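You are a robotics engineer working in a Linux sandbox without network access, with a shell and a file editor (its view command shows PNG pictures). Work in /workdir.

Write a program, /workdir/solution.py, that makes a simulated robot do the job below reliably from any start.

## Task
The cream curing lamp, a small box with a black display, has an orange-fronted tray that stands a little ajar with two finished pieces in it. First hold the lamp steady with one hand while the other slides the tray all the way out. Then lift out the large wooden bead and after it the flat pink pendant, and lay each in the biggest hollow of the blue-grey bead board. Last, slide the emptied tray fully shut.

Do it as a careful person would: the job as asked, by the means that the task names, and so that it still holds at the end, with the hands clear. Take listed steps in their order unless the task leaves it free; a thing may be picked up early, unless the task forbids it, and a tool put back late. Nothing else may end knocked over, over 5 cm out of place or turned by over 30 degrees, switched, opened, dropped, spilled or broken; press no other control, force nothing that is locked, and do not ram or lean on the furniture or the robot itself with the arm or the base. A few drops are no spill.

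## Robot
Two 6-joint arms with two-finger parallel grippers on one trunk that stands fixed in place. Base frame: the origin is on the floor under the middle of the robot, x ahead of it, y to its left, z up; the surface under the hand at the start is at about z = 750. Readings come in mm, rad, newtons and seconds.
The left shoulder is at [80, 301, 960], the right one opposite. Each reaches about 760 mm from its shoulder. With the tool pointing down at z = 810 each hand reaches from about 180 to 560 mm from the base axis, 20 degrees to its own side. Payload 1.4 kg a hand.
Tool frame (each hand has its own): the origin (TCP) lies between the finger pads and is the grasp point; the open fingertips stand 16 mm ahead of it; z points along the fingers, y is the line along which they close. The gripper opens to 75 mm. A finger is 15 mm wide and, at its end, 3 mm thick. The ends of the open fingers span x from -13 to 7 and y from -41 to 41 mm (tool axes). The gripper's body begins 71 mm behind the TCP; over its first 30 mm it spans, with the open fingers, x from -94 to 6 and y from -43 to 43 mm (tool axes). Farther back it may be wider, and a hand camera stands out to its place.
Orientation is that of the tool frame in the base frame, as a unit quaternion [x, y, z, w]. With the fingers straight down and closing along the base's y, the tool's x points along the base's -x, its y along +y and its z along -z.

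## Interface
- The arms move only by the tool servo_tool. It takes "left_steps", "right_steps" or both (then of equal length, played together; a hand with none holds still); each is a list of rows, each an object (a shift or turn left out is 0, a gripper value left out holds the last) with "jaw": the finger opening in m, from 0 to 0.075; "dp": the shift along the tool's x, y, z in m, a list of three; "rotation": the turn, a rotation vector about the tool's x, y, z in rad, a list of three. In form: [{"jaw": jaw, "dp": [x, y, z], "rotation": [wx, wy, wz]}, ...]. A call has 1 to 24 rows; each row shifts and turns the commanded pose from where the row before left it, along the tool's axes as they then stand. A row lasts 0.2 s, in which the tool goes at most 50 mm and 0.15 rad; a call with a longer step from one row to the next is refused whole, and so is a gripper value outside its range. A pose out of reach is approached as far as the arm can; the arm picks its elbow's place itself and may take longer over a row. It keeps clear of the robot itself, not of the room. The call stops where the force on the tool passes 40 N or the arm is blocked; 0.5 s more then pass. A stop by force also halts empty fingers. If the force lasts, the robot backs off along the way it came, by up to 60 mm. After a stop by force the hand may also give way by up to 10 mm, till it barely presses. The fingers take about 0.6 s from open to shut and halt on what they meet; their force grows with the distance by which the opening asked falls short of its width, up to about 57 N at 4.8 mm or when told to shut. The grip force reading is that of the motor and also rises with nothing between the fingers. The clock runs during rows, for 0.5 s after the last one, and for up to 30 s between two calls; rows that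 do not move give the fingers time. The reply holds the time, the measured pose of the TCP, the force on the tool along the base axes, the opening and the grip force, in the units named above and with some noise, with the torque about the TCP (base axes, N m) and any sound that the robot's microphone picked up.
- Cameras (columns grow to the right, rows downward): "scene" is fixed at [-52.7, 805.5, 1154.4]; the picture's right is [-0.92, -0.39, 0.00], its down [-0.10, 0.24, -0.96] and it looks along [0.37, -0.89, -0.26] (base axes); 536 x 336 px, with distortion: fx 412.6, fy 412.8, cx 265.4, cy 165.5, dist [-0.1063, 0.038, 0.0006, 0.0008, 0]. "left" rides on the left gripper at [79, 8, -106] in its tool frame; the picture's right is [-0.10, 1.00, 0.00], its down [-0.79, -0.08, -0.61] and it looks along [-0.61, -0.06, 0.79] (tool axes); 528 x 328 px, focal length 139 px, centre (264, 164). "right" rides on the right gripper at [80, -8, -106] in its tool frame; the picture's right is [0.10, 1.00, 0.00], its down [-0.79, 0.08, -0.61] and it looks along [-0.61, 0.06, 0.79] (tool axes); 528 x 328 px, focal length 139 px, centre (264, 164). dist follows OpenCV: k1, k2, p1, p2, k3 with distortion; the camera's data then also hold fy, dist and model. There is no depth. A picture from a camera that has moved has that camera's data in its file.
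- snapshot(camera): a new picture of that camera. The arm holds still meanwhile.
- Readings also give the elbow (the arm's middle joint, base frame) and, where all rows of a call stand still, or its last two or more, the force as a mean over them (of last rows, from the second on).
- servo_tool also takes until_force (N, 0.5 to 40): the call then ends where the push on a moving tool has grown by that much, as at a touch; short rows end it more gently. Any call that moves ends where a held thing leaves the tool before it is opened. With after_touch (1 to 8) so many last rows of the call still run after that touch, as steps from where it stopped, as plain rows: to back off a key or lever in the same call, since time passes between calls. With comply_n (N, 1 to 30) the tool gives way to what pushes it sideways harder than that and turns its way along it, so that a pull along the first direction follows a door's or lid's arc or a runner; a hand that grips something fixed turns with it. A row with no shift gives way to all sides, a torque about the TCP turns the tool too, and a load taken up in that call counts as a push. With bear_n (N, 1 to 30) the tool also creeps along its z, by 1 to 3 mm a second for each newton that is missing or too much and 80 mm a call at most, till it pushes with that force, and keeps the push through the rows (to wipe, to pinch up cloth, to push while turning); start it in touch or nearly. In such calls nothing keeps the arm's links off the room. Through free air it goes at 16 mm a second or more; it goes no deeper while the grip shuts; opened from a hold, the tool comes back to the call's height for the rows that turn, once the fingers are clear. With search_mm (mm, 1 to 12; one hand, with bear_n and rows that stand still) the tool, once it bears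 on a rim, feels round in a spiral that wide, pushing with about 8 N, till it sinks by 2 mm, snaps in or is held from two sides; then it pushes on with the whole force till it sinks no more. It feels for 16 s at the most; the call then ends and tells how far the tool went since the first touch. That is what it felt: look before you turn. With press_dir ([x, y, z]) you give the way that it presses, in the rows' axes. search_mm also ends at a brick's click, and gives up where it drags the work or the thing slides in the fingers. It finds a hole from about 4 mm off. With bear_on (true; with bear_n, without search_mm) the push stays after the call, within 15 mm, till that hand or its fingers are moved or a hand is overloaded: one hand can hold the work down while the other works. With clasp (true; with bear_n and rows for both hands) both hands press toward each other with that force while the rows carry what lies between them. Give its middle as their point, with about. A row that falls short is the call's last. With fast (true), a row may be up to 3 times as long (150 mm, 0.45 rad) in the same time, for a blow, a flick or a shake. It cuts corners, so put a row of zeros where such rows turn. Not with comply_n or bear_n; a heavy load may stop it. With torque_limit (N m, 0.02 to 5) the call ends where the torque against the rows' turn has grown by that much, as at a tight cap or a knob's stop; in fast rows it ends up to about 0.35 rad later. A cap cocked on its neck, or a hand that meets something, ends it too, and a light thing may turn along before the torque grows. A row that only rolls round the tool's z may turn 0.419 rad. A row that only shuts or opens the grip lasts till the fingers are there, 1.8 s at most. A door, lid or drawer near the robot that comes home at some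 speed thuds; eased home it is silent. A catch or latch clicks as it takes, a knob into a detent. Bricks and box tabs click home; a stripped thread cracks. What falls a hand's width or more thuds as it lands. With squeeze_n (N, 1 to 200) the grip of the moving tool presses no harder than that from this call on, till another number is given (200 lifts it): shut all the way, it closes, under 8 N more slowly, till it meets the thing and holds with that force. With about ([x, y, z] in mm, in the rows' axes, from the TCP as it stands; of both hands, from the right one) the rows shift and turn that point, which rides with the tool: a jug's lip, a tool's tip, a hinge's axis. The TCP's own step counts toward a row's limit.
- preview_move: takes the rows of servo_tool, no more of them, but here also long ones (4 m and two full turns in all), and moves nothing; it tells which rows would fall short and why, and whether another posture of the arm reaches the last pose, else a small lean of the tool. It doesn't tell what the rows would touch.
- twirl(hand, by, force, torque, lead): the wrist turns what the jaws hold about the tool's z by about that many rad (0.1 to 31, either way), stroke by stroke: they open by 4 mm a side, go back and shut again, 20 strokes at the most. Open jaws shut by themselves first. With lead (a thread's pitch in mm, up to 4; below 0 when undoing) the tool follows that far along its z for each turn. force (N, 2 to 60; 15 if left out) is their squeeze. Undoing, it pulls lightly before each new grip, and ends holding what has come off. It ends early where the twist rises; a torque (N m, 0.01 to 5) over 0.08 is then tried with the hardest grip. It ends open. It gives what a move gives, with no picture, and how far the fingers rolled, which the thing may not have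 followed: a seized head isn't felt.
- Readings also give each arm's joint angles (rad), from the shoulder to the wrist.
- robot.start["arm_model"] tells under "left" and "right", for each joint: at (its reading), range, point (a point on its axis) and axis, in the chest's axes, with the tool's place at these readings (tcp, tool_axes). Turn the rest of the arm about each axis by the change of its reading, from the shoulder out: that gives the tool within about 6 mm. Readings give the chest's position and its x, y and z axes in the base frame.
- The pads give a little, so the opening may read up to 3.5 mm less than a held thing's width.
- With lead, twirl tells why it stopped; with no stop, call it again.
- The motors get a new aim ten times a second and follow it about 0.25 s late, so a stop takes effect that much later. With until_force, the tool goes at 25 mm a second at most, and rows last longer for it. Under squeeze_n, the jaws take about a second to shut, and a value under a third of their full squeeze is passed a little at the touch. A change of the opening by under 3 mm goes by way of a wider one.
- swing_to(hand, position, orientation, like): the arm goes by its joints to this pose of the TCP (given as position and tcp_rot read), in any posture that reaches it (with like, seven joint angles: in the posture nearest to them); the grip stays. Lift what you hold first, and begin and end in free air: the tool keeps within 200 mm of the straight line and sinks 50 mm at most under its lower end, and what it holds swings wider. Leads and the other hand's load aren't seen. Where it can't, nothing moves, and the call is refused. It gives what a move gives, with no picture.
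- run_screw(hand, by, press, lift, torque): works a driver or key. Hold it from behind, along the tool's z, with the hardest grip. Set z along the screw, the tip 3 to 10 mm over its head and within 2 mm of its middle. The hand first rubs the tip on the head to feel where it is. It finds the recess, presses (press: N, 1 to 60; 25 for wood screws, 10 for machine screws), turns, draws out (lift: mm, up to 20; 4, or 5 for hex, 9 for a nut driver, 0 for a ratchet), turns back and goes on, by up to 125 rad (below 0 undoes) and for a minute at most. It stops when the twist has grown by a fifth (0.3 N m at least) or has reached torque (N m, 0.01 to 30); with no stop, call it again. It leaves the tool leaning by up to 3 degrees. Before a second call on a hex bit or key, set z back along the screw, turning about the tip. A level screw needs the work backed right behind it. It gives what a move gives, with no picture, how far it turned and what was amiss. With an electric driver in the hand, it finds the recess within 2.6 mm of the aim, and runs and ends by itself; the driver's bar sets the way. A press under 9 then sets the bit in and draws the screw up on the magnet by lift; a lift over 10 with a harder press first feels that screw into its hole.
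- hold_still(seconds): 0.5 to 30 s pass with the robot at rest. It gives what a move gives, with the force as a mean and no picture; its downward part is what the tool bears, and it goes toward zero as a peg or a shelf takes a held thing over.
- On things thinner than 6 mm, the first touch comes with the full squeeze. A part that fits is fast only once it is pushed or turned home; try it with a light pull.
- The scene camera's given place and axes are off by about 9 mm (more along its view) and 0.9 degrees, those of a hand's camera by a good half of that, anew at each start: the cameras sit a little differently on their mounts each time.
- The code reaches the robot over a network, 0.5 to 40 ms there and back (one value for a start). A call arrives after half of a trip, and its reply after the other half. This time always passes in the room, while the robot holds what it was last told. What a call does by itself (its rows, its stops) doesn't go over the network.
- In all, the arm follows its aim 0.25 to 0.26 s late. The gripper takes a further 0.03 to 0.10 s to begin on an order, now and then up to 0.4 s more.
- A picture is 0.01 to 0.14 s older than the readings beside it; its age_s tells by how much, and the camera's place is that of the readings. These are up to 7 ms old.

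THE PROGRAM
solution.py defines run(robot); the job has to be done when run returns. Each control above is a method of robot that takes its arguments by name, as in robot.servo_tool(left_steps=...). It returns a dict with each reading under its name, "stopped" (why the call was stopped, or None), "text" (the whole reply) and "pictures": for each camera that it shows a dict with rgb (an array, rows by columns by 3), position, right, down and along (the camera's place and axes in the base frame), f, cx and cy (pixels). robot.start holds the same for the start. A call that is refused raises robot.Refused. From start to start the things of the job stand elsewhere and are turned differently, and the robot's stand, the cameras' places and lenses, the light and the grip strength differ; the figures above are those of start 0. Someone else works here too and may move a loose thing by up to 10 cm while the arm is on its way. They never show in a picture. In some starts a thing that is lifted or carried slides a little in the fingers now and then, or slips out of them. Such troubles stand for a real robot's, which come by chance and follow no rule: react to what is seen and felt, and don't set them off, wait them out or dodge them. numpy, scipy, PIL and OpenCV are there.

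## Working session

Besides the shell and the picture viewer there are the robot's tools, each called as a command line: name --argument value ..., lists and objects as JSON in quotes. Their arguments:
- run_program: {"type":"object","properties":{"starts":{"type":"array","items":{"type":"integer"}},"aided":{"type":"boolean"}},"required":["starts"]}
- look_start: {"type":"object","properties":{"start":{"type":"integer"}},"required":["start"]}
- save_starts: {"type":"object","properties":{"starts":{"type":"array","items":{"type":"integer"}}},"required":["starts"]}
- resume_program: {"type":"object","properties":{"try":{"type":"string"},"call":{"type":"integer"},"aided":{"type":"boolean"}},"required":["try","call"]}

Start 0 reads:
time_s: 0.0
left_position: [283.5, 308.7, 986.3]
left_tcp_rot: [0.003, 1.0, 0.003, 0.004]
left_contact_force: [-0.1, -0.6, 0.5]
left_torque: [0.01, 0.02, -0.02]
left_gripper_width: 75.0
left_grasp_force: 0.1
left_joint angles: [-0.028, -0.026, 0.0, 1.826, 1.333, 1.576, -0.033]
left_elbow: [72.9, 299.9, 1224.1]
right_position: [270.4, -14.5, 985.5]
right_tcp_rot: [-0.001, 1.0, -0.004, -0.004]
right_contact_force: [-0.2, -0.3, 0.2]
right_torque: [0.01, 0.04, 0.0]
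right_gripper_width: 75.0
right_grasp_force: 0.0
right_joint angles: [0.843, 0.449, 0.0, 1.251, 1.454, 1.571, 0.841]
right_elbow: [150.0, -199.1, 1198.0]
chest position: [0.1, -0.1, 960.1]
chest axes: [[1.0, -0.0002, 0.0], [0.0002, 1.0, 0.0], [0.0, 0.0, 1.0]]
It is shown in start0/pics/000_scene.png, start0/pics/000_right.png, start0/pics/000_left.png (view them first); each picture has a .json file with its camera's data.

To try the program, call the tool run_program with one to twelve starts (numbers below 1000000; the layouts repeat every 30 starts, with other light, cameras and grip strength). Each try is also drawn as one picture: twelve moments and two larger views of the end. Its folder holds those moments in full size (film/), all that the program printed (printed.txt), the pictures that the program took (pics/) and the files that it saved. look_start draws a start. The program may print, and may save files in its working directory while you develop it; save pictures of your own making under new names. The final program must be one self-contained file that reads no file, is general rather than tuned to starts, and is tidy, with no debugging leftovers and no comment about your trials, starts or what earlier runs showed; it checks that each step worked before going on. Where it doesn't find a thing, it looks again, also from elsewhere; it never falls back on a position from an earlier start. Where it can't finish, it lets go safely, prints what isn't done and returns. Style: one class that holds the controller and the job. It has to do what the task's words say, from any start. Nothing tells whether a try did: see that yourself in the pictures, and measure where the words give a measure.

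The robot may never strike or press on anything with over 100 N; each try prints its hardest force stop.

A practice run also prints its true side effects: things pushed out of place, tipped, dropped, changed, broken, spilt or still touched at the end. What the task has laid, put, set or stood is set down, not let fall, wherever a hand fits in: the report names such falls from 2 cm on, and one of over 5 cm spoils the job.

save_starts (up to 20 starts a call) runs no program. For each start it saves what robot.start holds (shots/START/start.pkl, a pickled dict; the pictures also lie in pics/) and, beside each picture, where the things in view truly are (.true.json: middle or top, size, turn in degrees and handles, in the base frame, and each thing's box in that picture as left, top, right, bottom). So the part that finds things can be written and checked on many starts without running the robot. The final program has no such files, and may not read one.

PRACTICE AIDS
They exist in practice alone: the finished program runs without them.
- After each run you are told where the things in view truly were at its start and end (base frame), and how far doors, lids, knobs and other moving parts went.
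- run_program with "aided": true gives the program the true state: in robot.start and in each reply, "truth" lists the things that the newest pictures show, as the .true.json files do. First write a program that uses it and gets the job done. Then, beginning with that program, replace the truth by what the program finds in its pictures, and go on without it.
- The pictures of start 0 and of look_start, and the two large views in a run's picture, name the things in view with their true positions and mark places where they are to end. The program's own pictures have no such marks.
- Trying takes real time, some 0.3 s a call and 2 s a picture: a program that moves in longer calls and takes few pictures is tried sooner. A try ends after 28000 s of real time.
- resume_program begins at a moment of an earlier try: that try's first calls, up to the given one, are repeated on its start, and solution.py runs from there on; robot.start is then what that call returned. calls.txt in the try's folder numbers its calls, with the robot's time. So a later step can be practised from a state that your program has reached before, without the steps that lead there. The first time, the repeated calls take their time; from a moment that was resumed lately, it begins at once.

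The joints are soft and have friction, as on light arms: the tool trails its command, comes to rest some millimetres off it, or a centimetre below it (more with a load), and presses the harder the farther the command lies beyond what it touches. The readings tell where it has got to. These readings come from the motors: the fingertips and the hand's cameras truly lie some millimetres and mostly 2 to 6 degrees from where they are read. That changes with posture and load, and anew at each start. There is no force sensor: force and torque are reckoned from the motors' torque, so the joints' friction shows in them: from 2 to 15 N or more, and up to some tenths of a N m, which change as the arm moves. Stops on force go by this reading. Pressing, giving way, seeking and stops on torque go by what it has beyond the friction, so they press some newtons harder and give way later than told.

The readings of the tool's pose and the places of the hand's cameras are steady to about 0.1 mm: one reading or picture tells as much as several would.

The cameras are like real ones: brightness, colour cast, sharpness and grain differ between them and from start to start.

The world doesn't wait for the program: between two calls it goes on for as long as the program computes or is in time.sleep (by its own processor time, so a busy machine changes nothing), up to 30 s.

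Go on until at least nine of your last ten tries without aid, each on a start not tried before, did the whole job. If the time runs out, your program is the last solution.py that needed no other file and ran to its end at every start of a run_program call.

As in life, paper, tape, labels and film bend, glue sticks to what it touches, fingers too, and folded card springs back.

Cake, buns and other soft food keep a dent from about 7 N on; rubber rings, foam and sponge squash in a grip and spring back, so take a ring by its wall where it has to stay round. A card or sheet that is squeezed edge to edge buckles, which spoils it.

```bash
cd /workdir; ls -laR . | head -50; cat start0/pics/*.json; nproc; free -g; python3 -V; python3 -c "import cv2, scipy, numpy; print(cv2.__version__, scipy.__version__, numpy.__version__)"; pip list 2>/dev/null
```

```text
.:
total 16
drwxr-xr-x  4 agent agent 4096 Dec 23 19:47 .
drwxr-xr-x 22 root  root  4096 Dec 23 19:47 ..
drwxr-xr-x  2 agent agent 4096 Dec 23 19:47 pics
drwxr-xr-x  3 agent agent 4096 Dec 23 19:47 start0

./pics:
total 8
drwxr-xr-x 2 agent agent 4096 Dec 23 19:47 .
drwxr-xr-x 4 agent agent 4096 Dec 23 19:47 ..

./start0:
total 12
drwxr-xr-x 3 agent agent 4096 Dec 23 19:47 .
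drwxr-xr-x 4 agent agent 4096 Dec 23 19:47 ..
drwxr-xr-x 2 agent agent 4096 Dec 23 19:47 pics

./start0/pics:
total 860
drwxr-xr-x 2 agent agent   4096 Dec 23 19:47 .
drwxr-xr-x 3 agent agent   4096 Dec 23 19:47 ..
-rw-r--r-- 1 agent agent    196 Jan  1  1970 000_left.json
-rw-r--r-- 1 agent agent 260804 Jan  1  1970 000_left.png
-rw-r--r-- 1 agent agent    197 Jan  1  1970 000_right.json
-rw-r--r-- 1 agent agent 284010 Jan  1  1970 000_right.png
-rw-r--r-- 1 agent agent    274 Jan  1  1970 000_scene.json
-rw-r--r-- 1 agent agent 307342 Jan  1  1970 000_scene.png
{"position": [203.1, 316.9, 1091.8], "right": [0.1038, 0.9946, 0.0072], "down": [0.7815, -0.086, 0.6178], "along": [0.6151, -0.0586, -0.7862], "f": 139.4, "cx": 264.0, "cy": 164.0, "age_s": 0.046}{"position": [192.5, -22.2, 1092.8], "right": [-0.0983, 0.9951, -0.0081], "down": [0.7921, 0.0833, 0.6047], "along": [0.6024, 0.0531, -0.7965], "f": 139.4, "cx": 264.0, "cy": 164.0, "age_s": 0.029}{"position": [-52.7, 805.5, 1154.4], "right": [-0.9222, -0.3868, 0.0], "down": [-0.1016, 0.2422, -0.9649], "along": [0.3732, -0.8898, -0.2627], "f": 412.6, "cx": 265.4, "cy": 165.5, "fy": 412.8, "dist": [-0.1063, 0.038, 0.0006, 0.0008, 0], "model": "radial", "age_s": 0.049}2
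               total        used        free      shared  buff/cache   available
Mem:               3           0           3           0           0           3
Swap:              0           0           0
Python 3.13.15
4.12.0 1.16.1 2.3.5
```

View /workdir/start0/pics/000_scene.png

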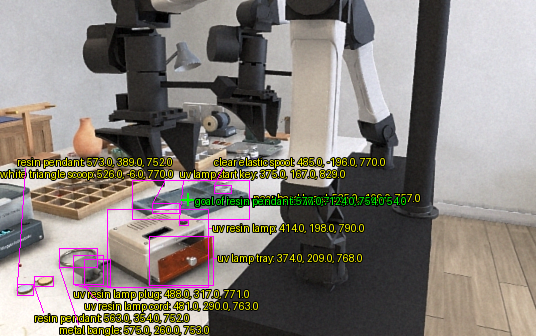

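View /workdir/start0/pics/000_right.png

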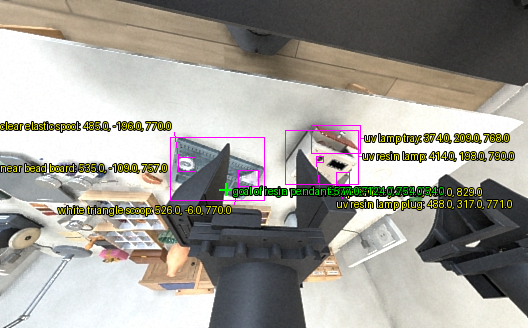

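View /workdir/start0/pics/000_left.png

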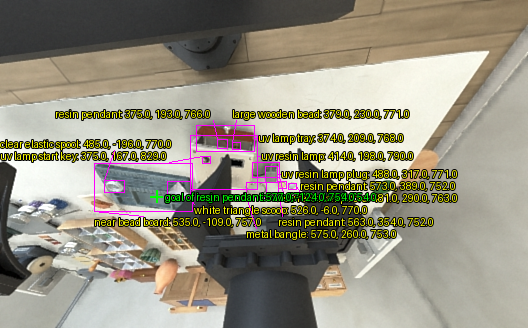

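save_starts --starts '[0,1,2,3,4,5,6,7,8,9,10,11,12,13,14,15,16,17,18,19]'

```text
shots/0: start.pkl, pics/000_scene.true.json, pics/000_right.true.json, pics/000_left.true.json
shots/1: start.pkl, pics/000_scene.true.json, pics/000_right.true.json, pics/000_left.true.json
shots/2: start.pkl, pics/000_scene.true.json, pics/000_right.true.json, pics/000_left.true.json
shots/3: start.pkl, pics/000_scene.true.json, pics/000_right.true.json, pics/000_left.true.json
shots/4: start.pkl, pics/000_scene.true.json, pics/000_right.true.json, pics/000_left.true.json
shots/5: start.pkl, pics/000_scene.true.json, pics/000_right.true.json, pics/000_left.true.json
shots/6: start.pkl, pics/000_scene.true.json, pics/000_right.true.json, pics/000_left.true.json
shots/7: start.pkl, pics/000_scene.true.json, pics/000_right.true.json, pics/000_left.true.json
shots/8: start.pkl, pics/000_scene.true.json, pics/000_right.true.json, pics/000_left.true.json
shots/9: start.pkl, pics/000_scene.true.json, pics/000_right.true.json, pics/000_left.true.json
shots/10: start.pkl, pics/000_scene.true.json, pics/000_right.true.json, pics/000_left.true.json
shots/11: start.pkl, pics/000_scene.true.json, pics/000_right.true.json, pics/000_left.true.json
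shots/12: start.pkl, pics/000_scene.true.json, pics/000_right.true.json, pics/000_left.true.json
shots/13: start.pkl, pics/000_scene.true.json, pics/000_right.true.json, pics/000_left.true.json
shots/14: start.pkl, pics/000_scene.true.json, pics/000_right.true.json, pics/000_left.true.json
shots/15: start.pkl, pics/000_scene.true.json, pics/000_right.true.json, pics/000_left.true.json
shots/16: start.pkl, pics/000_scene.true.json, pics/000_right.true.json, pics/000_left.true.json
shots/17: start.pkl, pics/000_scene.true.json, pics/000_right.true.json, pics/000_left.true.json
shots/18: start.pkl, pics/000_scene.true.json, pics/000_right.true.json, pics/000_left.true.json
shots/19: start.pkl, pics/000_scene.true.json, pics/000_right.true.json, pics/000_left.true.json
```

save_starts --starts '[20,21,22,23,24,25,26,27,28,29]'

```text
shots/20: start.pkl, pics/000_scene.true.json, pics/000_right.true.json, pics/000_left.true.json
shots/21: start.pkl, pics/000_scene.true.json, pics/000_right.true.json, pics/000_left.true.json
shots/22: start.pkl, pics/000_scene.true.json, pics/000_right.true.json, pics/000_left.true.json
shots/23: start.pkl, pics/000_scene.true.json, pics/000_right.true.json, pics/000_left.true.json
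shots/24: start.pkl, pics/000_scene.true.json, pics/000_right.true.json, pics/000_left.true.json
shots/25: start.pkl, pics/000_scene.true.json, pics/000_right.true.json, pics/000_left.true.json
shots/26: start.pkl, pics/000_scene.true.json, pics/000_right.true.json, pics/000_left.true.json
shots/27: start.pkl, pics/000_scene.true.json, pics/000_right.true.json, pics/000_left.true.json
shots/28: start.pkl, pics/000_scene.true.json, pics/000_right.true.json, pics/000_left.true.json
shots/29: start.pkl, pics/000_scene.true.json, pics/000_right.true.json, pics/000_left.true.json
```

```bash
cd /workdir; ls -R shots/0; for f in shots/0/pics/*true.json; do echo $f; cat $f; echo; done; python3 -c "
import pickle
d=pickle.load(open('shots/0/start.pkl','rb'))
for k,v in d.items():
    if k=='pictures':
        for c,p in v.items(): print(c,{a:(b if a!='rgb' else b.shape) for a,b in p.items()})
    else: print(k,repr(v))
"
```

```text
shots/0:
pics
start.pkl

shots/0/pics:
000_left.json
000_left.png
000_left.true.json
000_right.json
000_right.png
000_right.true.json
000_scene.json
000_scene.png
000_scene.true.json
shots/0/pics/000_left.true.json
{"time_s": 0.0, "things": [{"name": "uv resin lamp", "centre": [414.0, 198.0, 790.0], "size": [152.0, 121.0, 80.0], "yaw": -105.0, "tilt": 0, "foot_top_z": [750.0, 829.0], "box": [190, 135, 257, 189]}, {"name": "uv lamp tray", "centre": [374.0, 209.0, 768.0], "handles": [[319.0, 224.0, 784.0]], "moves": "slides", "axis": [-0.96, 0.27, 0.0], "now": 20.0, "shut_open": [0.0, 95.0], "box": [196, 125, 254, 151]}, {"name": "large wooden bead", "centre": [379.0, 230.0, 771.0], "size": [19.0, 19.0, 14.0], "yaw": -106.0, "tilt": 0, "foot_top_z": [764.0, 778.0], "box": [232, 142, 240, 149]}, {"name": "near bead board big well", "top": [577.0, -124.0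, 754.0], "size": [109.0, 62.0], "yaw": -109.0}, {"name": "resin pendant", "centre": [375.0, 193.0, 766.0], "size": [27.0, 33.0, 4.0], "yaw": -106.0, "tilt": 0, "foot_top_z": [764.0, 768.0], "box": [217, 139, 227, 148]}, {"name": "uv lamp start key", "centre": [375.0, 167.0, 829.0], "handles": [[375.0, 167.0, 831.0]], "moves": "slides", "axis": [0.0, 0.0, -1.0], "now": -0.0, "shut_open": [0.0, 2.0], "box": [202, 156, 210, 163]}, {"name": "uv resin lamp plug", "centre": [488.0, 317.0, 771.0], "size": [36.0, 40.0, 43.0], "yaw": -94.0, "tilt": 8, "foot_top_z": [747.0, 795.0], "box": [265, 166, 277, 182]}, {"name": "uv resin lamp cord", "centre": [481.0, 290.0, 763.0], "corners": [[481.0, 211.0, 768.0], [467.0, 340.0, 764.0], [445.0, 332.0, 773.0], [481.0, 211.0, 768.0]], "top_z": 778.0, "box": [252, 162, 279, 177]}, {"name": "white triangle scoop", "centre": [526.0, -6.0, 770.0], "size": [66.0, 76.0, 11.0], "yaw": 97.0, "tilt": 0, "foot_top_z": [765.0, 776.0], "box": [167, 181, 190, 197]}, {"name": "near bead board", "centre": [535.0, -109.0, 757.0], "size": [270.0, 187.0, 15.0], "yaw": -109.0, "tilt": 0, "foot_top_z": [750.0, 765.0], "box": [94, 163, 192, 211]}, {"name": "resin pendant", "centre": [563.0, 354.0, 752.0], "size": [27.0, 33.0, 4.0], "yaw": -60.0, "tilt": 0, "foot_top_z": [750.0, 754.0], "box": [278, 181, 286, 188]}, {"name": "clear elastic spool", "centre": [485.0, -196.0, 770.0], "size": [47.0, 46.0, 10.0], "yaw": -110.0, "tilt": 0, "foot_top_z": [765.0, 774.0], "box": [104, 180, 124, 192]}, {"name": "metal bangle", "centre": [575.0, 260.0, 753.0], "size": [77.0, 77.0, 8.0], "yaw": -90.0, "tilt": 0, "foot_top_z": [749.0, 757.0], "box": [246, 182, 266, 197]}, {"name": "resin pendant", "centre": [573.0, 389.0, 752.0], "size": [27.0, 33.0, 4.0], "yaw": -85.0, "tilt":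 0, "foot_top_z": [750.0, 754.0], "box": [288, 183, 296, 189]}]}
shots/0/pics/000_right.true.json
{"time_s": 0.0, "things": [{"name": "uv resin lamp", "centre": [414.0, 198.0, 790.0], "size": [152.0, 121.0, 80.0], "yaw": -105.0, "tilt": 0, "foot_top_z": [750.0, 829.0], "box": [285, 130, 358, 184]}, {"name": "uv lamp tray", "centre": [374.0, 209.0, 768.0], "handles": [[319.0, 224.0, 784.0]], "moves": "slides", "axis": [-0.96, 0.27, 0.0], "now": 20.0, "shut_open": [0.0, 95.0], "box": [311, 125, 360, 153]}, {"name": "large wooden bead", "centre": [379.0, 230.0, 771.0], "size": [19.0, 19.0, 14.0], "yaw": -106.0, "tilt": 0, "foot_top_z": [764.0, 778.0]}, {"name": "near bead board big well", "top": [577.0, -124.0, 754.0], "size": [109.0, 62.0], "yaw": -109.0}, {"name": "resin pendant", "centre": [375.0, 193.0, 766.0], "size": [27.0, 33.0, 4.0], "yaw": -106.0, "tilt": 0, "foot_top_z": [764.0, 768.0]}, {"name": "uv lamp start key", "centre": [375.0, 167.0, 829.0], "handles": [[375.0, 167.0, 831.0]], "moves": "slides", "axis": [0.0, 0.0, -1.0], "now": -0.0, "shut_open": [0.0, 2.0], "box": [316, 156, 323, 162]}, {"name": "uv resin lamp plug", "centre": [488.0, 317.0, 771.0], "size": [36.0, 40.0, 43.0], "yaw": -94.0, "tilt": 8, "foot_top_z": [747.0, 795.0], "box": [336, 172, 349, 185]}, {"name": "uv resin lamp cord", "centre": [481.0, 290.0, 763.0], "corners": [[481.0, 211.0, 768.0], [467.0, 340.0, 764.0], [445.0, 332.0, 773.0], [481.0, 211.0, 768.0]], "top_z": 778.0}, {"name": "white triangle scoop", "centre": [526.0, -6.0, 770.0], "size": [66.0, 76.0, 11.0], "yaw": 97.0, "tilt": 0, "foot_top_z": [765.0, 776.0], "box": [238, 170, 258, 186]}, {"name": "near bead board", "centre": [535.0, -109.0, 757.0], "size": [270.0, 187.0, 15.0], "yaw": -109.0, "tilt": 0, "foot_top_z": [750.0, 765.0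], "box": [170, 137, 264, 200]}, {"name": "resin pendant", "centre": [563.0, 354.0, 752.0], "size": [27.0, 33.0, 4.0], "yaw": -60.0, "tilt": 0, "foot_top_z": [750.0, 754.0]}, {"name": "clear elastic spool", "centre": [485.0, -196.0, 770.0], "size": [47.0, 46.0, 10.0], "yaw": -110.0, "tilt": 0, "foot_top_z": [765.0, 774.0], "box": [178, 157, 195, 171]}, {"name": "metal bangle", "centre": [575.0, 260.0, 753.0], "size": [77.0, 77.0, 8.0], "yaw": -90.0, "tilt": 0, "foot_top_z": [749.0, 757.0]}, {"name": "resin pendant", "centre": [573.0, 389.0, 752.0], "size": [27.0, 33.0, 4.0], "yaw": -85.0, "tilt": 0, "foot_top_z": [750.0, 754.0]}]}
shots/0/pics/000_scene.true.json
{"time_s": 0.0, "things": [{"name": "uv resin lamp", "centre": [414.0, 198.0, 790.0], "size": [152.0, 121.0, 80.0], "yaw": -105.0, "tilt": 0, "foot_top_z": [750.0, 829.0], "box": [107, 209, 208, 287]}, {"name": "uv lamp tray", "centre": [374.0, 209.0, 768.0], "handles": [[319.0, 224.0, 784.0]], "moves": "slides", "axis": [-0.96, 0.27, 0.0], "now": 20.0, "shut_open": [0.0, 95.0], "box": [149, 236, 213, 285]}, {"name": "large wooden bead", "centre": [379.0, 230.0, 771.0], "size": [19.0, 19.0, 14.0], "yaw": -106.0, "tilt": 0, "foot_top_z": [764.0, 778.0]}, {"name": "near bead board big well", "top": [577.0, -124.0, 754.0], "size": [109.0, 62.0], "yaw": -109.0}, {"name": "resin pendant", "centre": [375.0, 193.0, 766.0], "size": [27.0, 33.0, 4.0], "yaw": -106.0, "tilt": 0, "foot_top_z": [764.0, 768.0]}, {"name": "uv lamp start key", "centre": [375.0, 167.0, 829.0], "handles": [[375.0, 167.0, 831.0]], "moves": "slides", "axis": [0.0, 0.0, -1.0], "now": -0.0, "shut_open": [0.0, 2.0], "box": [179, 220, 188, 225]}, {"name": "uv resin lamp plug", "centre": [488.0, 317.0, 771.0], "size": [36.0, 40.0, 43.0], "yaw": -94.0, "tilt":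 8, "foot_top_z": [747.0, 795.0], "box": [73, 255, 103, 284]}, {"name": "uv resin lamp cord", "centre": [481.0, 290.0, 763.0], "corners": [[481.0, 211.0, 768.0], [467.0, 340.0, 764.0], [445.0, 332.0, 773.0], [481.0, 211.0, 768.0]], "top_z": 778.0, "box": [84, 259, 110, 286]}, {"name": "white triangle scoop", "centre": [526.0, -6.0, 770.0], "size": [66.0, 76.0, 11.0], "yaw": 97.0, "tilt": 0, "foot_top_z": [765.0, 776.0], "box": [152, 203, 179, 213]}, {"name": "near bead board", "centre": [535.0, -109.0, 757.0], "size": [270.0, 187.0, 15.0], "yaw": -109.0, "tilt": 0, "foot_top_z": [750.0, 765.0], "box": [132, 180, 249, 219]}, {"name": "resin pendant", "centre": [563.0, 354.0, 752.0], "size": [27.0, 33.0, 4.0], "yaw": -60.0, "tilt": 0, "foot_top_z": [750.0, 754.0], "box": [34, 276, 53, 286]}, {"name": "clear elastic spool", "centre": [485.0, -196.0, 770.0], "size": [47.0, 46.0, 10.0], "yaw": -110.0, "tilt": 0, "foot_top_z": [765.0, 774.0], "box": [214, 185, 231, 193]}, {"name": "metal bangle", "centre": [575.0, 260.0, 753.0], "size": [77.0, 77.0, 8.0], "yaw": -90.0, "tilt": 0, "foot_top_z": [749.0, 757.0], "box": [59, 248, 97, 267]}, {"name": "resin pendant", "centre": [573.0, 389.0, 752.0], "size": [27.0, 33.0, 4.0], "yaw": -85.0, "tilt": 0, "foot_top_z": [750.0, 754.0], "box": [17, 284, 33, 295]}]}
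stopped None
text 'time_s: 0.0\nleft_position: [283.5, 308.7, 986.3]\nleft_tcp_rot: [0.003, 1.0, 0.003, 0.004]\nleft_contact_force: [-0.1, -0.6, 0.5]\nleft_torque: [0.01, 0.02, -0.02]\nleft_gripper_width: 75.0\nleft_grasp_force: 0.1\nleft_joint angles: [-0.028, -0.026, 0.0, 1.826, 1.333, 1.576, -0.033]\nleft_elbow: [72.9, 299.9, 1224.1]\nright_position: [270.4, -14.5, 985.5]\nright_tcp_rot: [-0.001, 1.0, -0.004, -0.004]\nright_contact_force: [-0.2, -0.3, 0.2]\nright_torque: [0.01, 0.04, 0.0]\nright_gripper_width: 75.0\nright_grasp_force: 0.0\nright_joint angles: [0.843, 0.449, 0.0, 1.251, 1.454, 1.571, 0.841]\nright_elbow: [150.0, -199.1, 1198.0]\nchest position: [0.1, -0.1, 960.1]\nchest axes: [[1.0, -0.0002, 0.0], [0.0002, 1.0, 0.0], [0.0, 0.0, 1.0]]'
time_s 0.0
left_position [283.5, 308.7, 986.3]
left_tcp_rot [0.003, 1.0, 0.003, 0.004]
left_contact_force [-0.1, -0.6, 0.5]
left_torque [0.01, 0.02, -0.02]
left_gripper_width 75.0
left_grasp_force 0.1
left_joint angles [-0.028, -0.026, 0.0, 1.826, 1.333, 1.576, -0.033]
left_elbow [72.9, 299.9, 1224.1]
right_position [270.4, -14.5, 985.5]
right_tcp_rot [-0.001, 1.0, -0.004, -0.004]
right_contact_force [-0.2, -0.3, 0.2]
right_torque [0.01, 0.04, 0.0]
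right_gripper_width 75.0
right_grasp_force 0.0
right_joint angles [0.843, 0.449, 0.0, 1.251, 1.454, 1.571, 0.841]
right_elbow [150.0, -199.1, 1198.0]
chest position [0.1, -0.1, 960.1]
chest axes [[1.0, -0.0002, 0.0], [0.0002, 1.0, 0.0], [0.0, 0.0, 1.0]]
scene {'position': array([ -52.7,  805.5, 1154.4]), 'right': array([-0.9222, -0.3868,  0.    ]), 'down': array([-0.1016,  0.2422, -0.9649]), 'along': array([ 0.3732, -0.8898, -0.2627]), 'f': 412.6, 'cx': 265.4, 'cy': 165.5, 'fy': 412.8, 'dist': array([-0.1063,  0.038 ,  0.0006,  0.0008,  0.    ]), 'model': 'radial', 'age_s': 0.049, 'rgb': (336, 536, 3)}
right {'position': array([ 192.5,  -22.2, 1092.8]), 'right': array([-0.0983,  0.9951, -0.0081]), 'down': array([0.7921, 0.0833, 0.6047]), 'along': array([ 0.6024,  0.0531, -0.7965]), 'f': 139.4, 'cx': 264.0, 'cy': 164.0, 'age_s': 0.029, 'rgb': (328, 528, 3)}
left {'position': array([ 203.1,  316.9, 1091.8]), 'right': array([0.1038, 0.9946, 0.0072]), 'down': array([ 0.7815, -0.086 ,  0.6178]), 'along': array([ 0.6151, -0.0586, -0.7862]), 'f': 139.4, 'cx': 264.0, 'cy': 164.0, 'age_s': 0.046, 'rgb': (328, 528, 3)}
arm_model {'left': {'at': [-0.0281, -0.02531, 0.0, 1.82474, 1.33361, 1.57656, -0.03351], 'range': [[-2.58309, 3.01942], [-1.53589, 2.05949], [0.0, 0.0], [0.03491, 3.05433], [-1.53589, 1.53589], [0.03491, 3.10669], [-2.05949, 2.05949]], 'point': [[60.0, 300.0, -40.9], [80.0, 300.5, 0.0], [80.0, 300.5, 0.0], [73.3, 300.3, 263.9], [325.4, 307.5, 266.8], [365.5, 308.6, 193.2], [326.3, 307.7, 157.5]], 'axis': [[0.0, 0.0, -1.0], [-0.0282, 0.9996, 0.0], [0.0, 0.0, 0.0], [-0.0282, 0.9996, 0.0], [-0.0282, 0.9996, 0.0], [0.9996, 0.0282, 0.0085], [-0.0083, -0.0061, 0.9999]], 'slides': [False, False, False, False, False, False, False], 'tcp': [283.4, 308.7, 26.2], 'tool_axes':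 [[-1.0, 0.0054, -0.0083], [0.0053, 1.0, 0.0061], [0.0083, 0.0061, -0.9999]]}, 'right': {'at': [0.84282, 0.44942, 0.0, 1.2514, 1.45316, 1.5708, 0.84073], 'range': [[-2.58309, 3.01942], [-1.53589, 2.05949], [0.0, 0.0], [0.03491, 3.05433], [-1.53589, 1.53589], [0.03491, 3.10669], [-2.05949, 2.05949]], 'point': [[60.0, -300.0, -40.9], [73.3, -285.1, 0.0], [73.3, -285.1, 0.0], [149.6, -199.4, 237.8], [316.4, -12.3, 265.5], [342.1, 16.5, 191.0], [315.5, -13.3, 156.2]], 'axis': [[0.0, 0.0, 1.0], [-0.7466, 0.6653, 0.0], [0.0, 0.0, 0.0], [-0.7466, 0.6653, 0.0], [-0.7466, 0.6653, 0.0], [-0.6653, -0.7465, 0.0123], [-0.0082, -0.0092, -0.9999]], 'slides': [False, False, False, False, False, False, False], 'tcp': [270.4, -14.6, 25.6], 'tool_axes': [[-1.0, -0.0021, 0.0082], [-0.0022, 1.0, -0.0092], [-0.0082, -0.0092, -0.9999]]}}
```

```bash
cd /workdir; cat > tab.py <<'E'
import json,pickle,numpy as np
for s in range(30):
    d=pickle.load(open(f'shots/{s}/start.pkl','rb'))
    T={}
    for c in ['left','right','scene']:
        for t in json.load(open(f'shots/{s}/pics/000_{c}.true.json'))['things']:
            T.setdefault((t['name'],tuple(t.get('centre',t.get('top')))),t)
    print('---',s,'L',d['left_position'],'R',d['right_position'],'cam',d['pictures']['scene']['position'],d['pictures']['scene']['along'], d['pictures']['left']['f'],d['pictures']['right']['f'],d['pictures']['left']['rgb'].shape)
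    for (n,c),t in T.items():
        if n in('uv resin lamp','uv lamp tray','large wooden bead','near bead board big well','near bead board') or (n=='resin pendant' and c[2]>760):
            print('   ',n,c,t.get('size'),t.get('yaw'),t.get('handles',''),t.get('now',''),t.get('shut_open',''))
E
python3 tab.py
```

```text
--- 0 L [283.5, 308.7, 986.3] R [270.4, -14.5, 985.5] cam [ -52.7  805.5 1154.4] [ 0.3732 -0.8898 -0.2627] 139.4 139.4 (328, 528, 3)
    uv resin lamp (414.0, 198.0, 790.0) [152.0, 121.0, 80.0] -105.0   
    uv lamp tray (374.0, 209.0, 768.0) None None [[319.0, 224.0, 784.0]] 20.0 [0.0, 95.0]
    large wooden bead (379.0, 230.0, 771.0) [19.0, 19.0, 14.0] -106.0   
    near bead board big well (577.0, -124.0, 754.0) [109.0, 62.0] -109.0   
    resin pendant (375.0, 193.0, 766.0) [27.0, 33.0, 4.0] -106.0   
    near bead board (535.0, -109.0, 757.0) [270.0, 187.0, 15.0] -109.0   
--- 1 L [304.2, 135.7, 992.7] R [262.2, -67.0, 974.8] cam [1134.3 -311.8 1573.5] [-0.6879  0.3064 -0.658 ] 139.4 139.4 (328, 528, 3)
    uv resin lamp (409.0, 104.0, 790.0) [152.0, 121.0, 80.0] 88.0   
    uv lamp tray (451.0, 103.0, 768.0) None None [[508.0, 101.0, 784.0]] 20.0 [0.0, 95.0]
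    large wooden bead (450.0, 81.0, 771.0) [19.0, 19.0, 14.0] 88.0   
    near bead board big well (441.0, -141.0, 754.0) [109.0, 62.0] 81.0   
    resin pendant (446.0, 118.0, 766.0) [27.0, 33.0, 4.0] 88.0   
    near bead board (485.0, -148.0, 757.0) [270.0, 187.0, 15.0] 81.0   
--- 2 L [294.7, 156.1, 985.8] R [261.8, -80.5, 1008.0] cam [ 390.1  588.4 1500.2] [-0.1437 -0.648  -0.748 ] 139.4 139.4 (328, 528, 3)
    uv resin lamp (336.0, 67.0, 790.0) [152.0, 121.0, 80.0] -148.0   
    uv lamp tray (314.0, 102.0, 768.0) None None [[284.0, 150.0, 784.0]] 20.0 [0.0, 95.0]
    large wooden bead (332.0, 114.0, 771.0) [19.0, 19.0, 14.0] -148.0   
    near bead board big well (518.0, -226.0, 754.0) [109.0, 62.0] -162.0   
    resin pendant (304.0, 90.0, 766.0) [27.0, 33.0, 4.0] -148.0   
    near bead board (504.0, -183.0, 757.0) [270.0, 187.0, 15.0] -162.0   
--- 3 L [362.2, 389.2, 922.0] R [270.7, 21.0, 922.5] cam [1036.2  580.3 1058.9] [-0.7849 -0.5866 -0.1995] 139.4 139.4 (328, 528, 3)
    uv resin lamp (364.0, 181.0, 790.0) [152.0, 121.0, 80.0] -177.0   
    uv lamp tray (362.0, 223.0, 768.0) None None [[359.0, 279.0, 784.0]] 20.0 [0.0, 95.0]
    large wooden bead (384.0, 223.0, 771.0) [19.0, 19.0, 14.0] -178.0   
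    near bead board big well (557.0, -36.0, 754.0) [109.0, 62.0] -52.0   
    resin pendant (347.0, 217.0, 766.0) [27.0, 33.0, 4.0] -178.0   
    near bead board (522.0, -63.0, 757.0) [270.0, 187.0, 15.0] -52.0   
--- 4 L [329.0, 52.6, 923.1] R [309.5, -243.2, 956.7] cam [ 225.6  540.5 1428. ] [-0.0818 -0.7048 -0.7047] 139.4 139.4 (328, 528, 3)
    uv resin lamp (346.0, -50.0, 790.0) [152.0, 121.0, 80.0] -147.0   
    uv lamp tray (324.0, -14.0, 768.0) None None [[293.0, 34.0, 784.0]] 20.0 [0.0, 95.0]
    large wooden bead (342.0, -2.0, 771.0) [19.0, 19.0, 14.0] -147.0   
    near bead board big well (274.0, -318.0, 754.0) [109.0, 62.0] -2.0   
    resin pendant (314.0, -27.0, 766.0) [27.0, 33.0, 4.0] -147.0   
    near bead board (272.0, -363.0, 757.0) [270.0, 187.0, 15.0] -2.0   
--- 5 L [271.4, 12.6, 987.5] R [332.9, -272.3, 985.9] cam [1058.2   59.1 1796.4] [-0.553  -0.2092 -0.8065] 139.4 139.4 (328, 528, 3)
    uv resin lamp (391.0, -95.0, 790.0) [152.0, 121.0, 80.0] 119.0   
    uv lamp tray (424.0, -77.0, 768.0) None None [[474.0, -49.0, 784.0]] 15.5 [0.0, 95.0]
    large wooden bead (438.0, -94.0, 771.0) [19.0, 19.0, 14.0] 116.0   
    near bead board big well (236.0, -440.0, 754.0) [109.0, 62.0] 152.0   
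    resin pendant (416.0, -65.0, 766.0) [27.0, 33.0, 4.0] 119.0   
    near bead board (257.0, -400.0, 757.0) [270.0, 187.0, 15.0] 152.0   
--- 6 L [347.8, 229.7, 985.0] R [319.8, -90.5, 959.3] cam [ 593.  -287.1 1501.4] [-0.2481  0.4217 -0.8721] 139.4 139.4 (328, 528, 3)
    uv resin lamp (383.0, 171.0, 790.0) [152.0, 121.0, 80.0] -4.0   
    uv lamp tray (380.0, 129.0, 768.0) None None [[375.0, 72.0, 784.0]] 20.0 [0.0, 95.0]
    large wooden bead (358.0, 131.0, 771.0) [19.0, 19.0, 14.0] -4.0   
    near bead board big well (443.0, -68.0, 754.0) [109.0, 62.0] 23.0   
    resin pendant (395.0, 133.0, 766.0) [27.0, 33.0, 4.0] -4.0   
    near bead board (461.0, -109.0, 757.0) [270.0, 187.0, 15.0] 23.0   
--- 7 L [320.2, 229.9, 996.7] R [262.0, -72.0, 999.0] cam [ 449.4  650.8 1355.4] [-0.1005 -0.726  -0.6803] 139.4 139.4 (328, 528, 3)
    uv resin lamp (556.0, 127.0, 790.0) [152.0, 121.0, 80.0] -127.0   
    uv lamp tray (522.0, 153.0, 768.0) None None [[477.0, 187.0, 784.0]] 20.0 [0.0, 95.0]
    large wooden bead (535.0, 170.0, 771.0) [19.0, 19.0, 14.0] -127.0   
    near bead board big well (614.0, -147.0, 754.0) [109.0, 62.0] -135.0   
    resin pendant (517.0, 138.0, 766.0) [27.0, 33.0, 4.0] -127.0   
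--- 8 L [285.3, 172.1, 1027.2] R [261.6, -79.3, 985.9] cam [ 721.5 -200.2 1565.2] [-0.4521  0.3087 -0.8369] 139.4 139.4 (328, 528, 3)
    uv resin lamp (358.0, 205.0, 794.0) [152.0, 121.0, 80.0] 9.0   
    uv lamp tray (364.0, 165.0, 769.0) None None [[374.0, 107.0, 780.0]] 21.0 [0.0, 95.0]
    near bead board big well (471.0, -116.0, 754.0) [109.0, 62.0] 95.0   
    resin pendant (381.0, 157.0, 766.0) [27.0, 33.0, 4.0] 10.0   
    near bead board (516.0, -112.0, 757.0) [270.0, 187.0, 15.0] 95.0   
--- 9 L [295.3, 156.7, 979.3] R [307.2, -128.6, 986.3] cam [ 147.6 -546.5 1402.8] [ 0.1372  0.7277 -0.6721] 139.4 139.4 (328, 528, 3)
    uv resin lamp (294.0, 137.0, 790.0) [152.0, 121.0, 80.0] -5.0   
    uv lamp tray (290.0, 95.0, 768.0) None None [[285.0, 38.0, 784.0]] 20.1 [0.0, 95.0]
    large wooden bead (268.0, 96.0, 771.0) [19.0, 19.0, 14.0] -4.0   
    near bead board big well (439.0, -104.0, 754.0) [109.0, 62.0] 14.0   
    resin pendant (306.0, 99.0, 766.0) [27.0, 33.0, 4.0] -4.0   
    near bead board (450.0, -147.0, 757.0) [270.0, 187.0, 15.0] 14.0   
--- 10 L [327.5, 63.1, 922.2] R [348.9, -259.6, 921.6] cam [-439.9 -446.  1210.7] [ 0.8546  0.3536 -0.3802] 139.4 139.4 (328, 528, 3)
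    uv resin lamp (416.0, -58.0, 790.0) [152.0, 121.0, 80.0] -123.0   
    uv lamp tray (381.0, -35.0, 768.0) None None [[333.0, -4.0, 784.0]] 20.0 [0.0, 95.0]
    large wooden bead (393.0, -17.0, 771.0) [19.0, 19.0, 14.0] -123.0   
    near bead board big well (298.0, -399.0, 754.0) [109.0, 62.0] 36.0   
    resin pendant (377.0, -50.0, 766.0) [27.0, 33.0, 4.0] -123.0   
    near bead board (325.0, -435.0, 757.0) [270.0, 187.0, 15.0] 36.0   
--- 11 L [296.9, 155.5, 1022.2] R [364.8, -149.7, 945.4] cam [ 196.5 -643.3 1291.9] [ 0.1145  0.8492 -0.5155] 139.4 139.4 (328, 528, 3)
    uv resin lamp (300.0, 155.0, 790.0) [152.0, 121.0, 80.0] -13.0   
    uv lamp tray (290.0, 114.0, 768.0) None None [[277.0, 59.0, 784.0]] 20.0 [0.0, 95.0]
    large wooden bead (269.0, 119.0, 771.0) [19.0, 19.0, 14.0] -13.0   
    near bead board big well (507.0, -82.0, 754.0) [109.0, 62.0] -14.0   
    resin pendant (306.0, 116.0, 766.0) [27.0, 33.0, 4.0] -13.0   
    near bead board (497.0, -125.0, 757.0) [270.0, 187.0, 15.0] -14.0   
--- 12 L [301.2, 145.5, 986.1] R [314.8, -112.1, 985.8] cam [ 272.8  537.5 1506.2] [ 0.242  -0.5814 -0.7768] 139.4 139.4 (328, 528, 3)
    uv resin lamp (586.0, 96.0, 790.0) [152.0, 121.0, 80.0] -151.0   
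    uv lamp tray (566.0, 132.0, 768.0) None None [[539.0, 182.0, 784.0]] 20.0 [0.0, 95.0]
    large wooden bead (585.0, 143.0, 771.0) [19.0, 19.0, 14.0] -151.0   
    near bead board big well (573.0, -206.0, 754.0) [109.0, 62.0] -39.0   
    resin pendant (555.0, 121.0, 766.0) [27.0, 33.0, 4.0] -151.0   
    near bead board (545.0, -240.0, 757.0) [270.0, 187.0, 15.0] -39.0   
--- 13 L [331.6, 215.6, 985.6] R [268.4, -52.6, 985.6] cam [ 587.5  612.  1436.1] [-0.2551 -0.6579 -0.7086] 139.4 139.4 (328, 528, 3)
    uv resin lamp (386.0, 127.0, 790.0) [152.0, 121.0, 80.0] 141.0   
    uv lamp tray (412.0, 160.0, 768.0) None None [[448.0, 204.0, 784.0]] 20.0 [0.0, 95.0]
    large wooden bead (429.0, 146.0, 771.0) [19.0, 19.0, 14.0] 141.0   
    near bead board big well (559.0, -220.0, 754.0) [109.0, 62.0] 175.0   
    resin pendant (397.0, 165.0, 766.0) [27.0, 33.0, 4.0] 141.0   
    near bead board (563.0, -175.0, 757.0) [270.0, 187.0, 15.0] 175.0   
--- 14 L [258.0, 470.4, 984.7] R [302.5, -134.1, 986.1] cam [ 252.  -583.1 1475.4] [ 0.185   0.7068 -0.6828] 139.4 139.4 (328, 528, 3)
    uv resin lamp (535.0, 115.0, 790.0) [152.0, 121.0, 80.0] -59.0   
    uv lamp tray (499.0, 93.0, 768.0) None None [[450.0, 64.0, 784.0]] 20.0 [0.0, 95.0]
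    large wooden bead (488.0, 112.0, 771.0) [19.0, 19.0, 14.0] -59.0   
    near bead board big well (630.0, -165.0, 754.0) [109.0, 62.0] -126.0   
    resin pendant (511.0, 83.0, 766.0) [27.0, 33.0, 4.0] -59.0   
    near bead board (594.0, -138.0, 757.0) [270.0, 187.0, 15.0] -126.0   
--- 15 L [293.5, 157.9, 975.0] R [324.6, -72.9, 922.1] cam [ 677.2  392.2 1445.2] [-0.4934 -0.49   -0.7186] 139.4 139.4 (328, 528, 3)
    uv resin lamp (288.0, 51.0, 790.0) [152.0, 121.0, 80.0] 173.0   
    uv lamp tray (293.0, 93.0, 768.0) None None [[300.0, 149.0, 784.0]] 20.1 [0.0, 95.0]
    large wooden bead (315.0, 90.0, 771.0) [19.0, 19.0, 14.0] 172.0   
    near bead board big well (457.0, -191.0, 754.0) [109.0, 62.0] -173.0   
    resin pendant (278.0, 89.0, 766.0) [27.0, 33.0, 4.0] 172.0   
    near bead board (452.0, -146.0, 757.0) [270.0, 187.0, 15.0] -173.0   
--- 16 L [254.6, 473.5, 984.3] R [255.6, -95.6, 1006.2] cam [ -72.2  864.8 1070.6] [ 0.5327 -0.837  -0.1254] 139.4 139.4 (328, 528, 3)
    uv resin lamp (569.0, 121.0, 790.0) [152.0, 121.0, 80.0] -87.0   
    uv lamp tray (527.0, 119.0, 768.0) None None [[471.0, 116.0, 784.0]] 20.0 [0.0, 95.0]
    large wooden bead (526.0, 141.0, 771.0) [19.0, 19.0, 14.0] -87.0   
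    near bead board big well (462.0, -266.0, 754.0) [109.0, 62.0] 129.0   
    near bead board (496.0, -238.0, 757.0) [270.0, 187.0, 15.0] 129.0   
--- 17 L [282.4, 178.5, 1026.3] R [264.5, -69.3, 986.0] cam [ 985.4   38.5 1441.1] [-0.7463 -0.077  -0.6611] 139.4 139.4 (328, 528, 3)
    uv resin lamp (300.0, 28.0, 790.0) [152.0, 121.0, 80.0] 134.0   
    uv lamp tray (330.0, 57.0, 768.0) None None [[371.0, 96.0, 784.0]] 20.0 [0.0, 95.0]
    large wooden bead (346.0, 41.0, 771.0) [19.0, 19.0, 14.0] 134.0   
    near bead board big well (572.0, -141.0, 754.0) [109.0, 62.0] -79.0   
    resin pendant (316.0, 64.0, 766.0) [27.0, 33.0, 4.0] 134.0   
    near bead board (528.0, -150.0, 757.0) [270.0, 187.0, 15.0] -79.0   
--- 18 L [288.4, 170.1, 986.0] R [311.1, -121.0, 986.0] cam [ -31.6  618.  1218.2] [ 0.5879 -0.6671 -0.4575] 139.4 139.4 (328, 528, 3)
    uv resin lamp (570.0, 94.0, 790.0) [152.0, 121.0, 80.0] -77.0   
    uv lamp tray (529.0, 84.0, 768.0) None None [[473.0, 72.0, 784.0]] 20.0 [0.0, 95.0]
    large wooden bead (524.0, 106.0, 771.0) [19.0, 19.0, 14.0] -77.0   
    near bead board big well (412.0, -178.0, 754.0) [109.0, 62.0] 72.0   
    resin pendant (537.0, 71.0, 766.0) [27.0, 33.0, 4.0] -77.0   
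    near bead board (455.0, -192.0, 757.0) [270.0, 187.0, 15.0] 72.0   
--- 19 L [245.0, 481.9, 984.2] R [266.4, -62.5, 986.1] cam [ -83.6  817.3 1224.7] [ 0.5454 -0.7861 -0.2908] 139.4 139.4 (328, 528, 3)
    uv resin lamp (534.0, 114.0, 790.0) [152.0, 121.0, 80.0] -89.0   
    uv lamp tray (492.0, 113.0, 768.0) None None [[435.0, 113.0, 784.0]] 20.0 [0.0, 95.0]
    near bead board big well (458.0, -164.0, 754.0) [109.0, 62.0] 40.0   
    near bead board (487.0, -199.0, 757.0) [270.0, 187.0, 15.0] 40.0   
--- 20 L [268.4, 52.3, 986.1] R [322.3, -227.7, 986.1] cam [ 548.6  300.9 1585.4] [-0.3285 -0.3671 -0.8702] 139.4 139.4 (328, 528, 3)
    uv resin lamp (330.0, -59.0, 790.0) [152.0, 121.0, 80.0] 159.0   
    uv lamp tray (345.0, -20.0, 768.0) None None [[365.0, 34.0, 784.0]] 20.0 [0.0, 95.0]
    large wooden bead (366.0, -27.0, 771.0) [19.0, 19.0, 14.0] 159.0   
    near bead board big well (307.0, -316.0, 754.0) [109.0, 62.0] -34.0   
    resin pendant (329.0, -19.0, 766.0) [27.0, 33.0, 4.0] 159.0   
    near bead board (282.0, -353.0, 757.0) [270.0, 187.0, 15.0] -34.0   
--- 21 L [269.8, 39.3, 974.0] R [351.4, -310.0, 920.8] cam [ 953.7 -454.8 1308.4] [-0.7044  0.3616 -0.6108] 139.4 139.4 (328, 528, 3)
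    uv resin lamp (392.0, -23.0, 790.0) [152.0, 121.0, 80.0] -11.0   
    uv lamp tray (384.0, -64.0, 768.0) None None [[373.0, -120.0, 784.0]] 20.0 [0.0, 95.0]
    large wooden bead (362.0, -60.0, 771.0) [19.0, 19.0, 14.0] -10.0   
    near bead board big well (638.0, -171.0, 754.0) [109.0, 62.0] -90.0   
    resin pendant (399.0, -61.0, 766.0) [27.0, 33.0, 4.0] -10.0   
    near bead board (593.0, -171.0, 757.0) [270.0, 187.0, 15.0] -90.0   
--- 22 L [261.2, 81.3, 1014.7] R [300.8, -138.1, 985.5] cam [1252.8  -39.2 1608.6] [-0.7683 -0.0415 -0.6388] 139.4 139.4 (328, 528, 3)
    uv resin lamp (277.0, -31.0, 790.0) [152.0, 121.0, 80.0] 123.0   
    uv lamp tray (312.0, -8.0, 768.0) None None [[360.0, 23.0, 784.0]] 20.0 [0.0, 95.0]
    large wooden bead (324.0, -26.0, 771.0) [19.0, 19.0, 14.0] 123.0   
    near bead board big well (544.0, -188.0, 754.0) [109.0, 62.0] -95.0   
    resin pendant (300.0, 2.0, 766.0) [27.0, 33.0, 4.0] 123.0   
    near bead board (499.0, -184.0, 757.0) [270.0, 187.0, 15.0] -95.0   
--- 23 L [272.7, 19.7, 987.2] R [308.3, -302.4, 986.0] cam [ 864.7   62.9 1407.7] [-0.7501 -0.2177 -0.6244] 139.4 139.4 (328, 528, 3)
    uv resin lamp (273.0, -35.0, 790.0) [152.0, 121.0, 80.0] 118.0   
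    uv lamp tray (310.0, -15.0, 768.0) None None [[360.0, 12.0, 784.0]] 20.0 [0.0, 95.0]
    large wooden bead (320.0, -35.0, 771.0) [19.0, 19.0, 14.0] 118.0   
    near bead board big well (218.0, -365.0, 754.0) [109.0, 62.0] -35.0   
    resin pendant (298.0, -5.0, 766.0) [27.0, 33.0, 4.0] 118.0   
    near bead board (192.0, -402.0, 757.0) [270.0, 187.0, 15.0] -35.0   
--- 24 L [295.9, 262.5, 1022.0] R [269.8, 18.4, 921.3] cam [ 509.1  540.3 1427.6] [-0.3155 -0.5419 -0.779 ] 139.4 139.4 (328, 528, 3)
    uv resin lamp (312.0, 141.0, 790.0) [152.0, 121.0, 80.0] -179.0   
    uv lamp tray (311.0, 183.0, 768.0) None None [[310.0, 240.0, 784.0]] 19.8 [0.0, 95.0]
    large wooden bead (333.0, 183.0, 771.0) [19.0, 19.0, 14.0] -180.0   
    near bead board big well (372.0, -129.0, 754.0) [109.0, 62.0] 106.0   
    resin pendant (296.0, 177.0, 766.0) [27.0, 33.0, 4.0] -179.0   
    near bead board (415.0, -117.0, 757.0) [270.0, 187.0, 15.0] 106.0   
--- 25 L [280.1, 182.1, 1018.3] R [268.2, -68.3, 1014.9] cam [ 168.6  603.9 1444.2] [ 0.249  -0.687  -0.6826] 139.4 139.4 (328, 528, 3)
    uv resin lamp (520.0, 123.0, 790.0) [152.0, 121.0, 80.0] -118.0   
    uv lamp tray (483.0, 143.0, 768.0) None None [[433.0, 170.0, 784.0]] 20.0 [0.0, 95.0]
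    large wooden bead (494.0, 162.0, 771.0) [19.0, 19.0, 14.0] -118.0   
    near bead board big well (596.0, -200.0, 754.0) [109.0, 62.0] -139.0   
    resin pendant (481.0, 127.0, 766.0) [27.0, 33.0, 4.0] -118.0   
    near bead board (566.0, -166.0, 757.0) [270.0, 187.0, 15.0] -139.0   
--- 26 L [343.6, 312.8, 953.3] R [270.8, -36.5, 965.3] cam [ 596.4 -400.1 1391.9] [-0.4102  0.5457 -0.7307] 139.4 139.4 (328, 528, 3)
    uv resin lamp (323.0, 236.0, 790.0) [152.0, 121.0, 80.0] -3.0   
    uv lamp tray (321.0, 194.0, 768.0) None None [[318.0, 137.0, 784.0]] 20.0 [0.0, 95.0]
    large wooden bead (299.0, 195.0, 771.0) [19.0, 19.0, 14.0] -3.0   
    near bead board big well (459.0, -48.0, 754.0) [109.0, 62.0] 7.0   
    resin pendant (336.0, 198.0, 766.0) [27.0, 33.0, 4.0] -3.0   
    near bead board (464.0, -92.0, 757.0) [270.0, 187.0, 15.0] 7.0   
--- 27 L [266.3, 56.8, 986.6] R [322.2, -228.6, 985.8] cam [ 692.6  386.7 1482.2] [-0.5013 -0.4773 -0.7217] 139.4 139.4 (328, 528, 3)
    uv resin lamp (322.0, -11.0, 790.0) [152.0, 121.0, 80.0] 153.0   
    uv lamp tray (341.0, 27.0, 768.0) None None [[367.0, 77.0, 784.0]] 20.0 [0.0, 95.0]
    large wooden bead (361.0, 17.0, 771.0) [19.0, 19.0, 14.0] 153.0   
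    near bead board big well (274.0, -395.0, 754.0) [109.0, 62.0] -180.0   
    resin pendant (325.0, 29.0, 766.0) [27.0, 33.0, 4.0] 153.0   
    near bead board (274.0, -350.0, 757.0) [270.0, 187.0, 15.0] -180.0   
--- 28 L [297.5, 151.6, 1017.2] R [256.9, -105.8, 1027.2] cam [ 358.3 1092.6 1297. ] [ 0.0053 -0.9461 -0.3238] 139.4 139.4 (328, 528, 3)
    uv resin lamp (551.0, 69.0, 790.0) [152.0, 121.0, 80.0] -111.0   
    uv lamp tray (512.0, 84.0, 768.0) None None [[459.0, 104.0, 784.0]] 20.0 [0.0, 95.0]
    large wooden bead (520.0, 104.0, 771.0) [19.0, 19.0, 14.0] -111.0   
    near bead board big well (464.0, -188.0, 754.0) [109.0, 62.0] -49.0   
    resin pendant (511.0, 68.0, 766.0) [27.0, 33.0, 4.0] -111.0   
    near bead board (431.0, -217.0, 757.0) [270.0, 187.0, 15.0] -49.0   
--- 29 L [300.6, 139.5, 1016.2] R [260.5, -76.8, 1001.4] cam [ 512.7 -423.9 1497.4] [-0.2561  0.4947 -0.8305] 139.4 139.4 (328, 528, 3)
    uv resin lamp (345.0, 155.0, 790.0) [152.0, 121.0, 80.0] 10.0   
    uv lamp tray (353.0, 114.0, 768.0) None None [[363.0, 58.0, 784.0]] 20.0 [0.0, 95.0]
    large wooden bead (331.0, 110.0, 771.0) [19.0, 19.0, 14.0] 11.0   
    near bead board big well (497.0, -103.0, 754.0) [109.0, 62.0] -164.0   
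    resin pendant (367.0, 122.0, 766.0) [27.0, 33.0, 4.0] 11.0   
    near bead board (485.0, -60.0, 757.0) [270.0, 187.0, 15.0] -164.0   
```

```bash
cd /workdir; cat > mont.py <<'E'
import sys,numpy as np
from PIL import Image, ImageDraw
def mont(files,out,cols=3,scale=1.0,crop=None):
    ims=[]
    for f in files:
        im=Image.open(f).convert('RGB') if isinstance(f,str) else Image.fromarray(f)
        if crop: im=im.crop(crop)
        im=im.resize((int(im.width*scale),int(im.height*scale)),Image.BICUBIC)
        if isinstance(f,str): ImageDraw.Draw(im).text((2,2),f[-34:],fill=(255,255,0))
        ims.append(im)
    w=max(i.width for i in ims);h=max(i.height for i in ims)
    rows=(len(ims)+cols-1)//cols
    M=Image.new('RGB',(w*cols,h*rows))
    for k,i in enumerate(ims): M.paste(i,((k%cols)*w,(k//cols)*h))
    M.save(out)
if __name__=='__main__':
    mont(sys.argv[4:],sys.argv[1],int(sys.argv[2]),float(sys.argv[3]))
E
python3 mont.py /tmp/m.png 3 1 $(for s in 0 1 2 3; do echo shots/$s/pics/000_{scene,left,right}.png; done)
```

```text
(no output)
```

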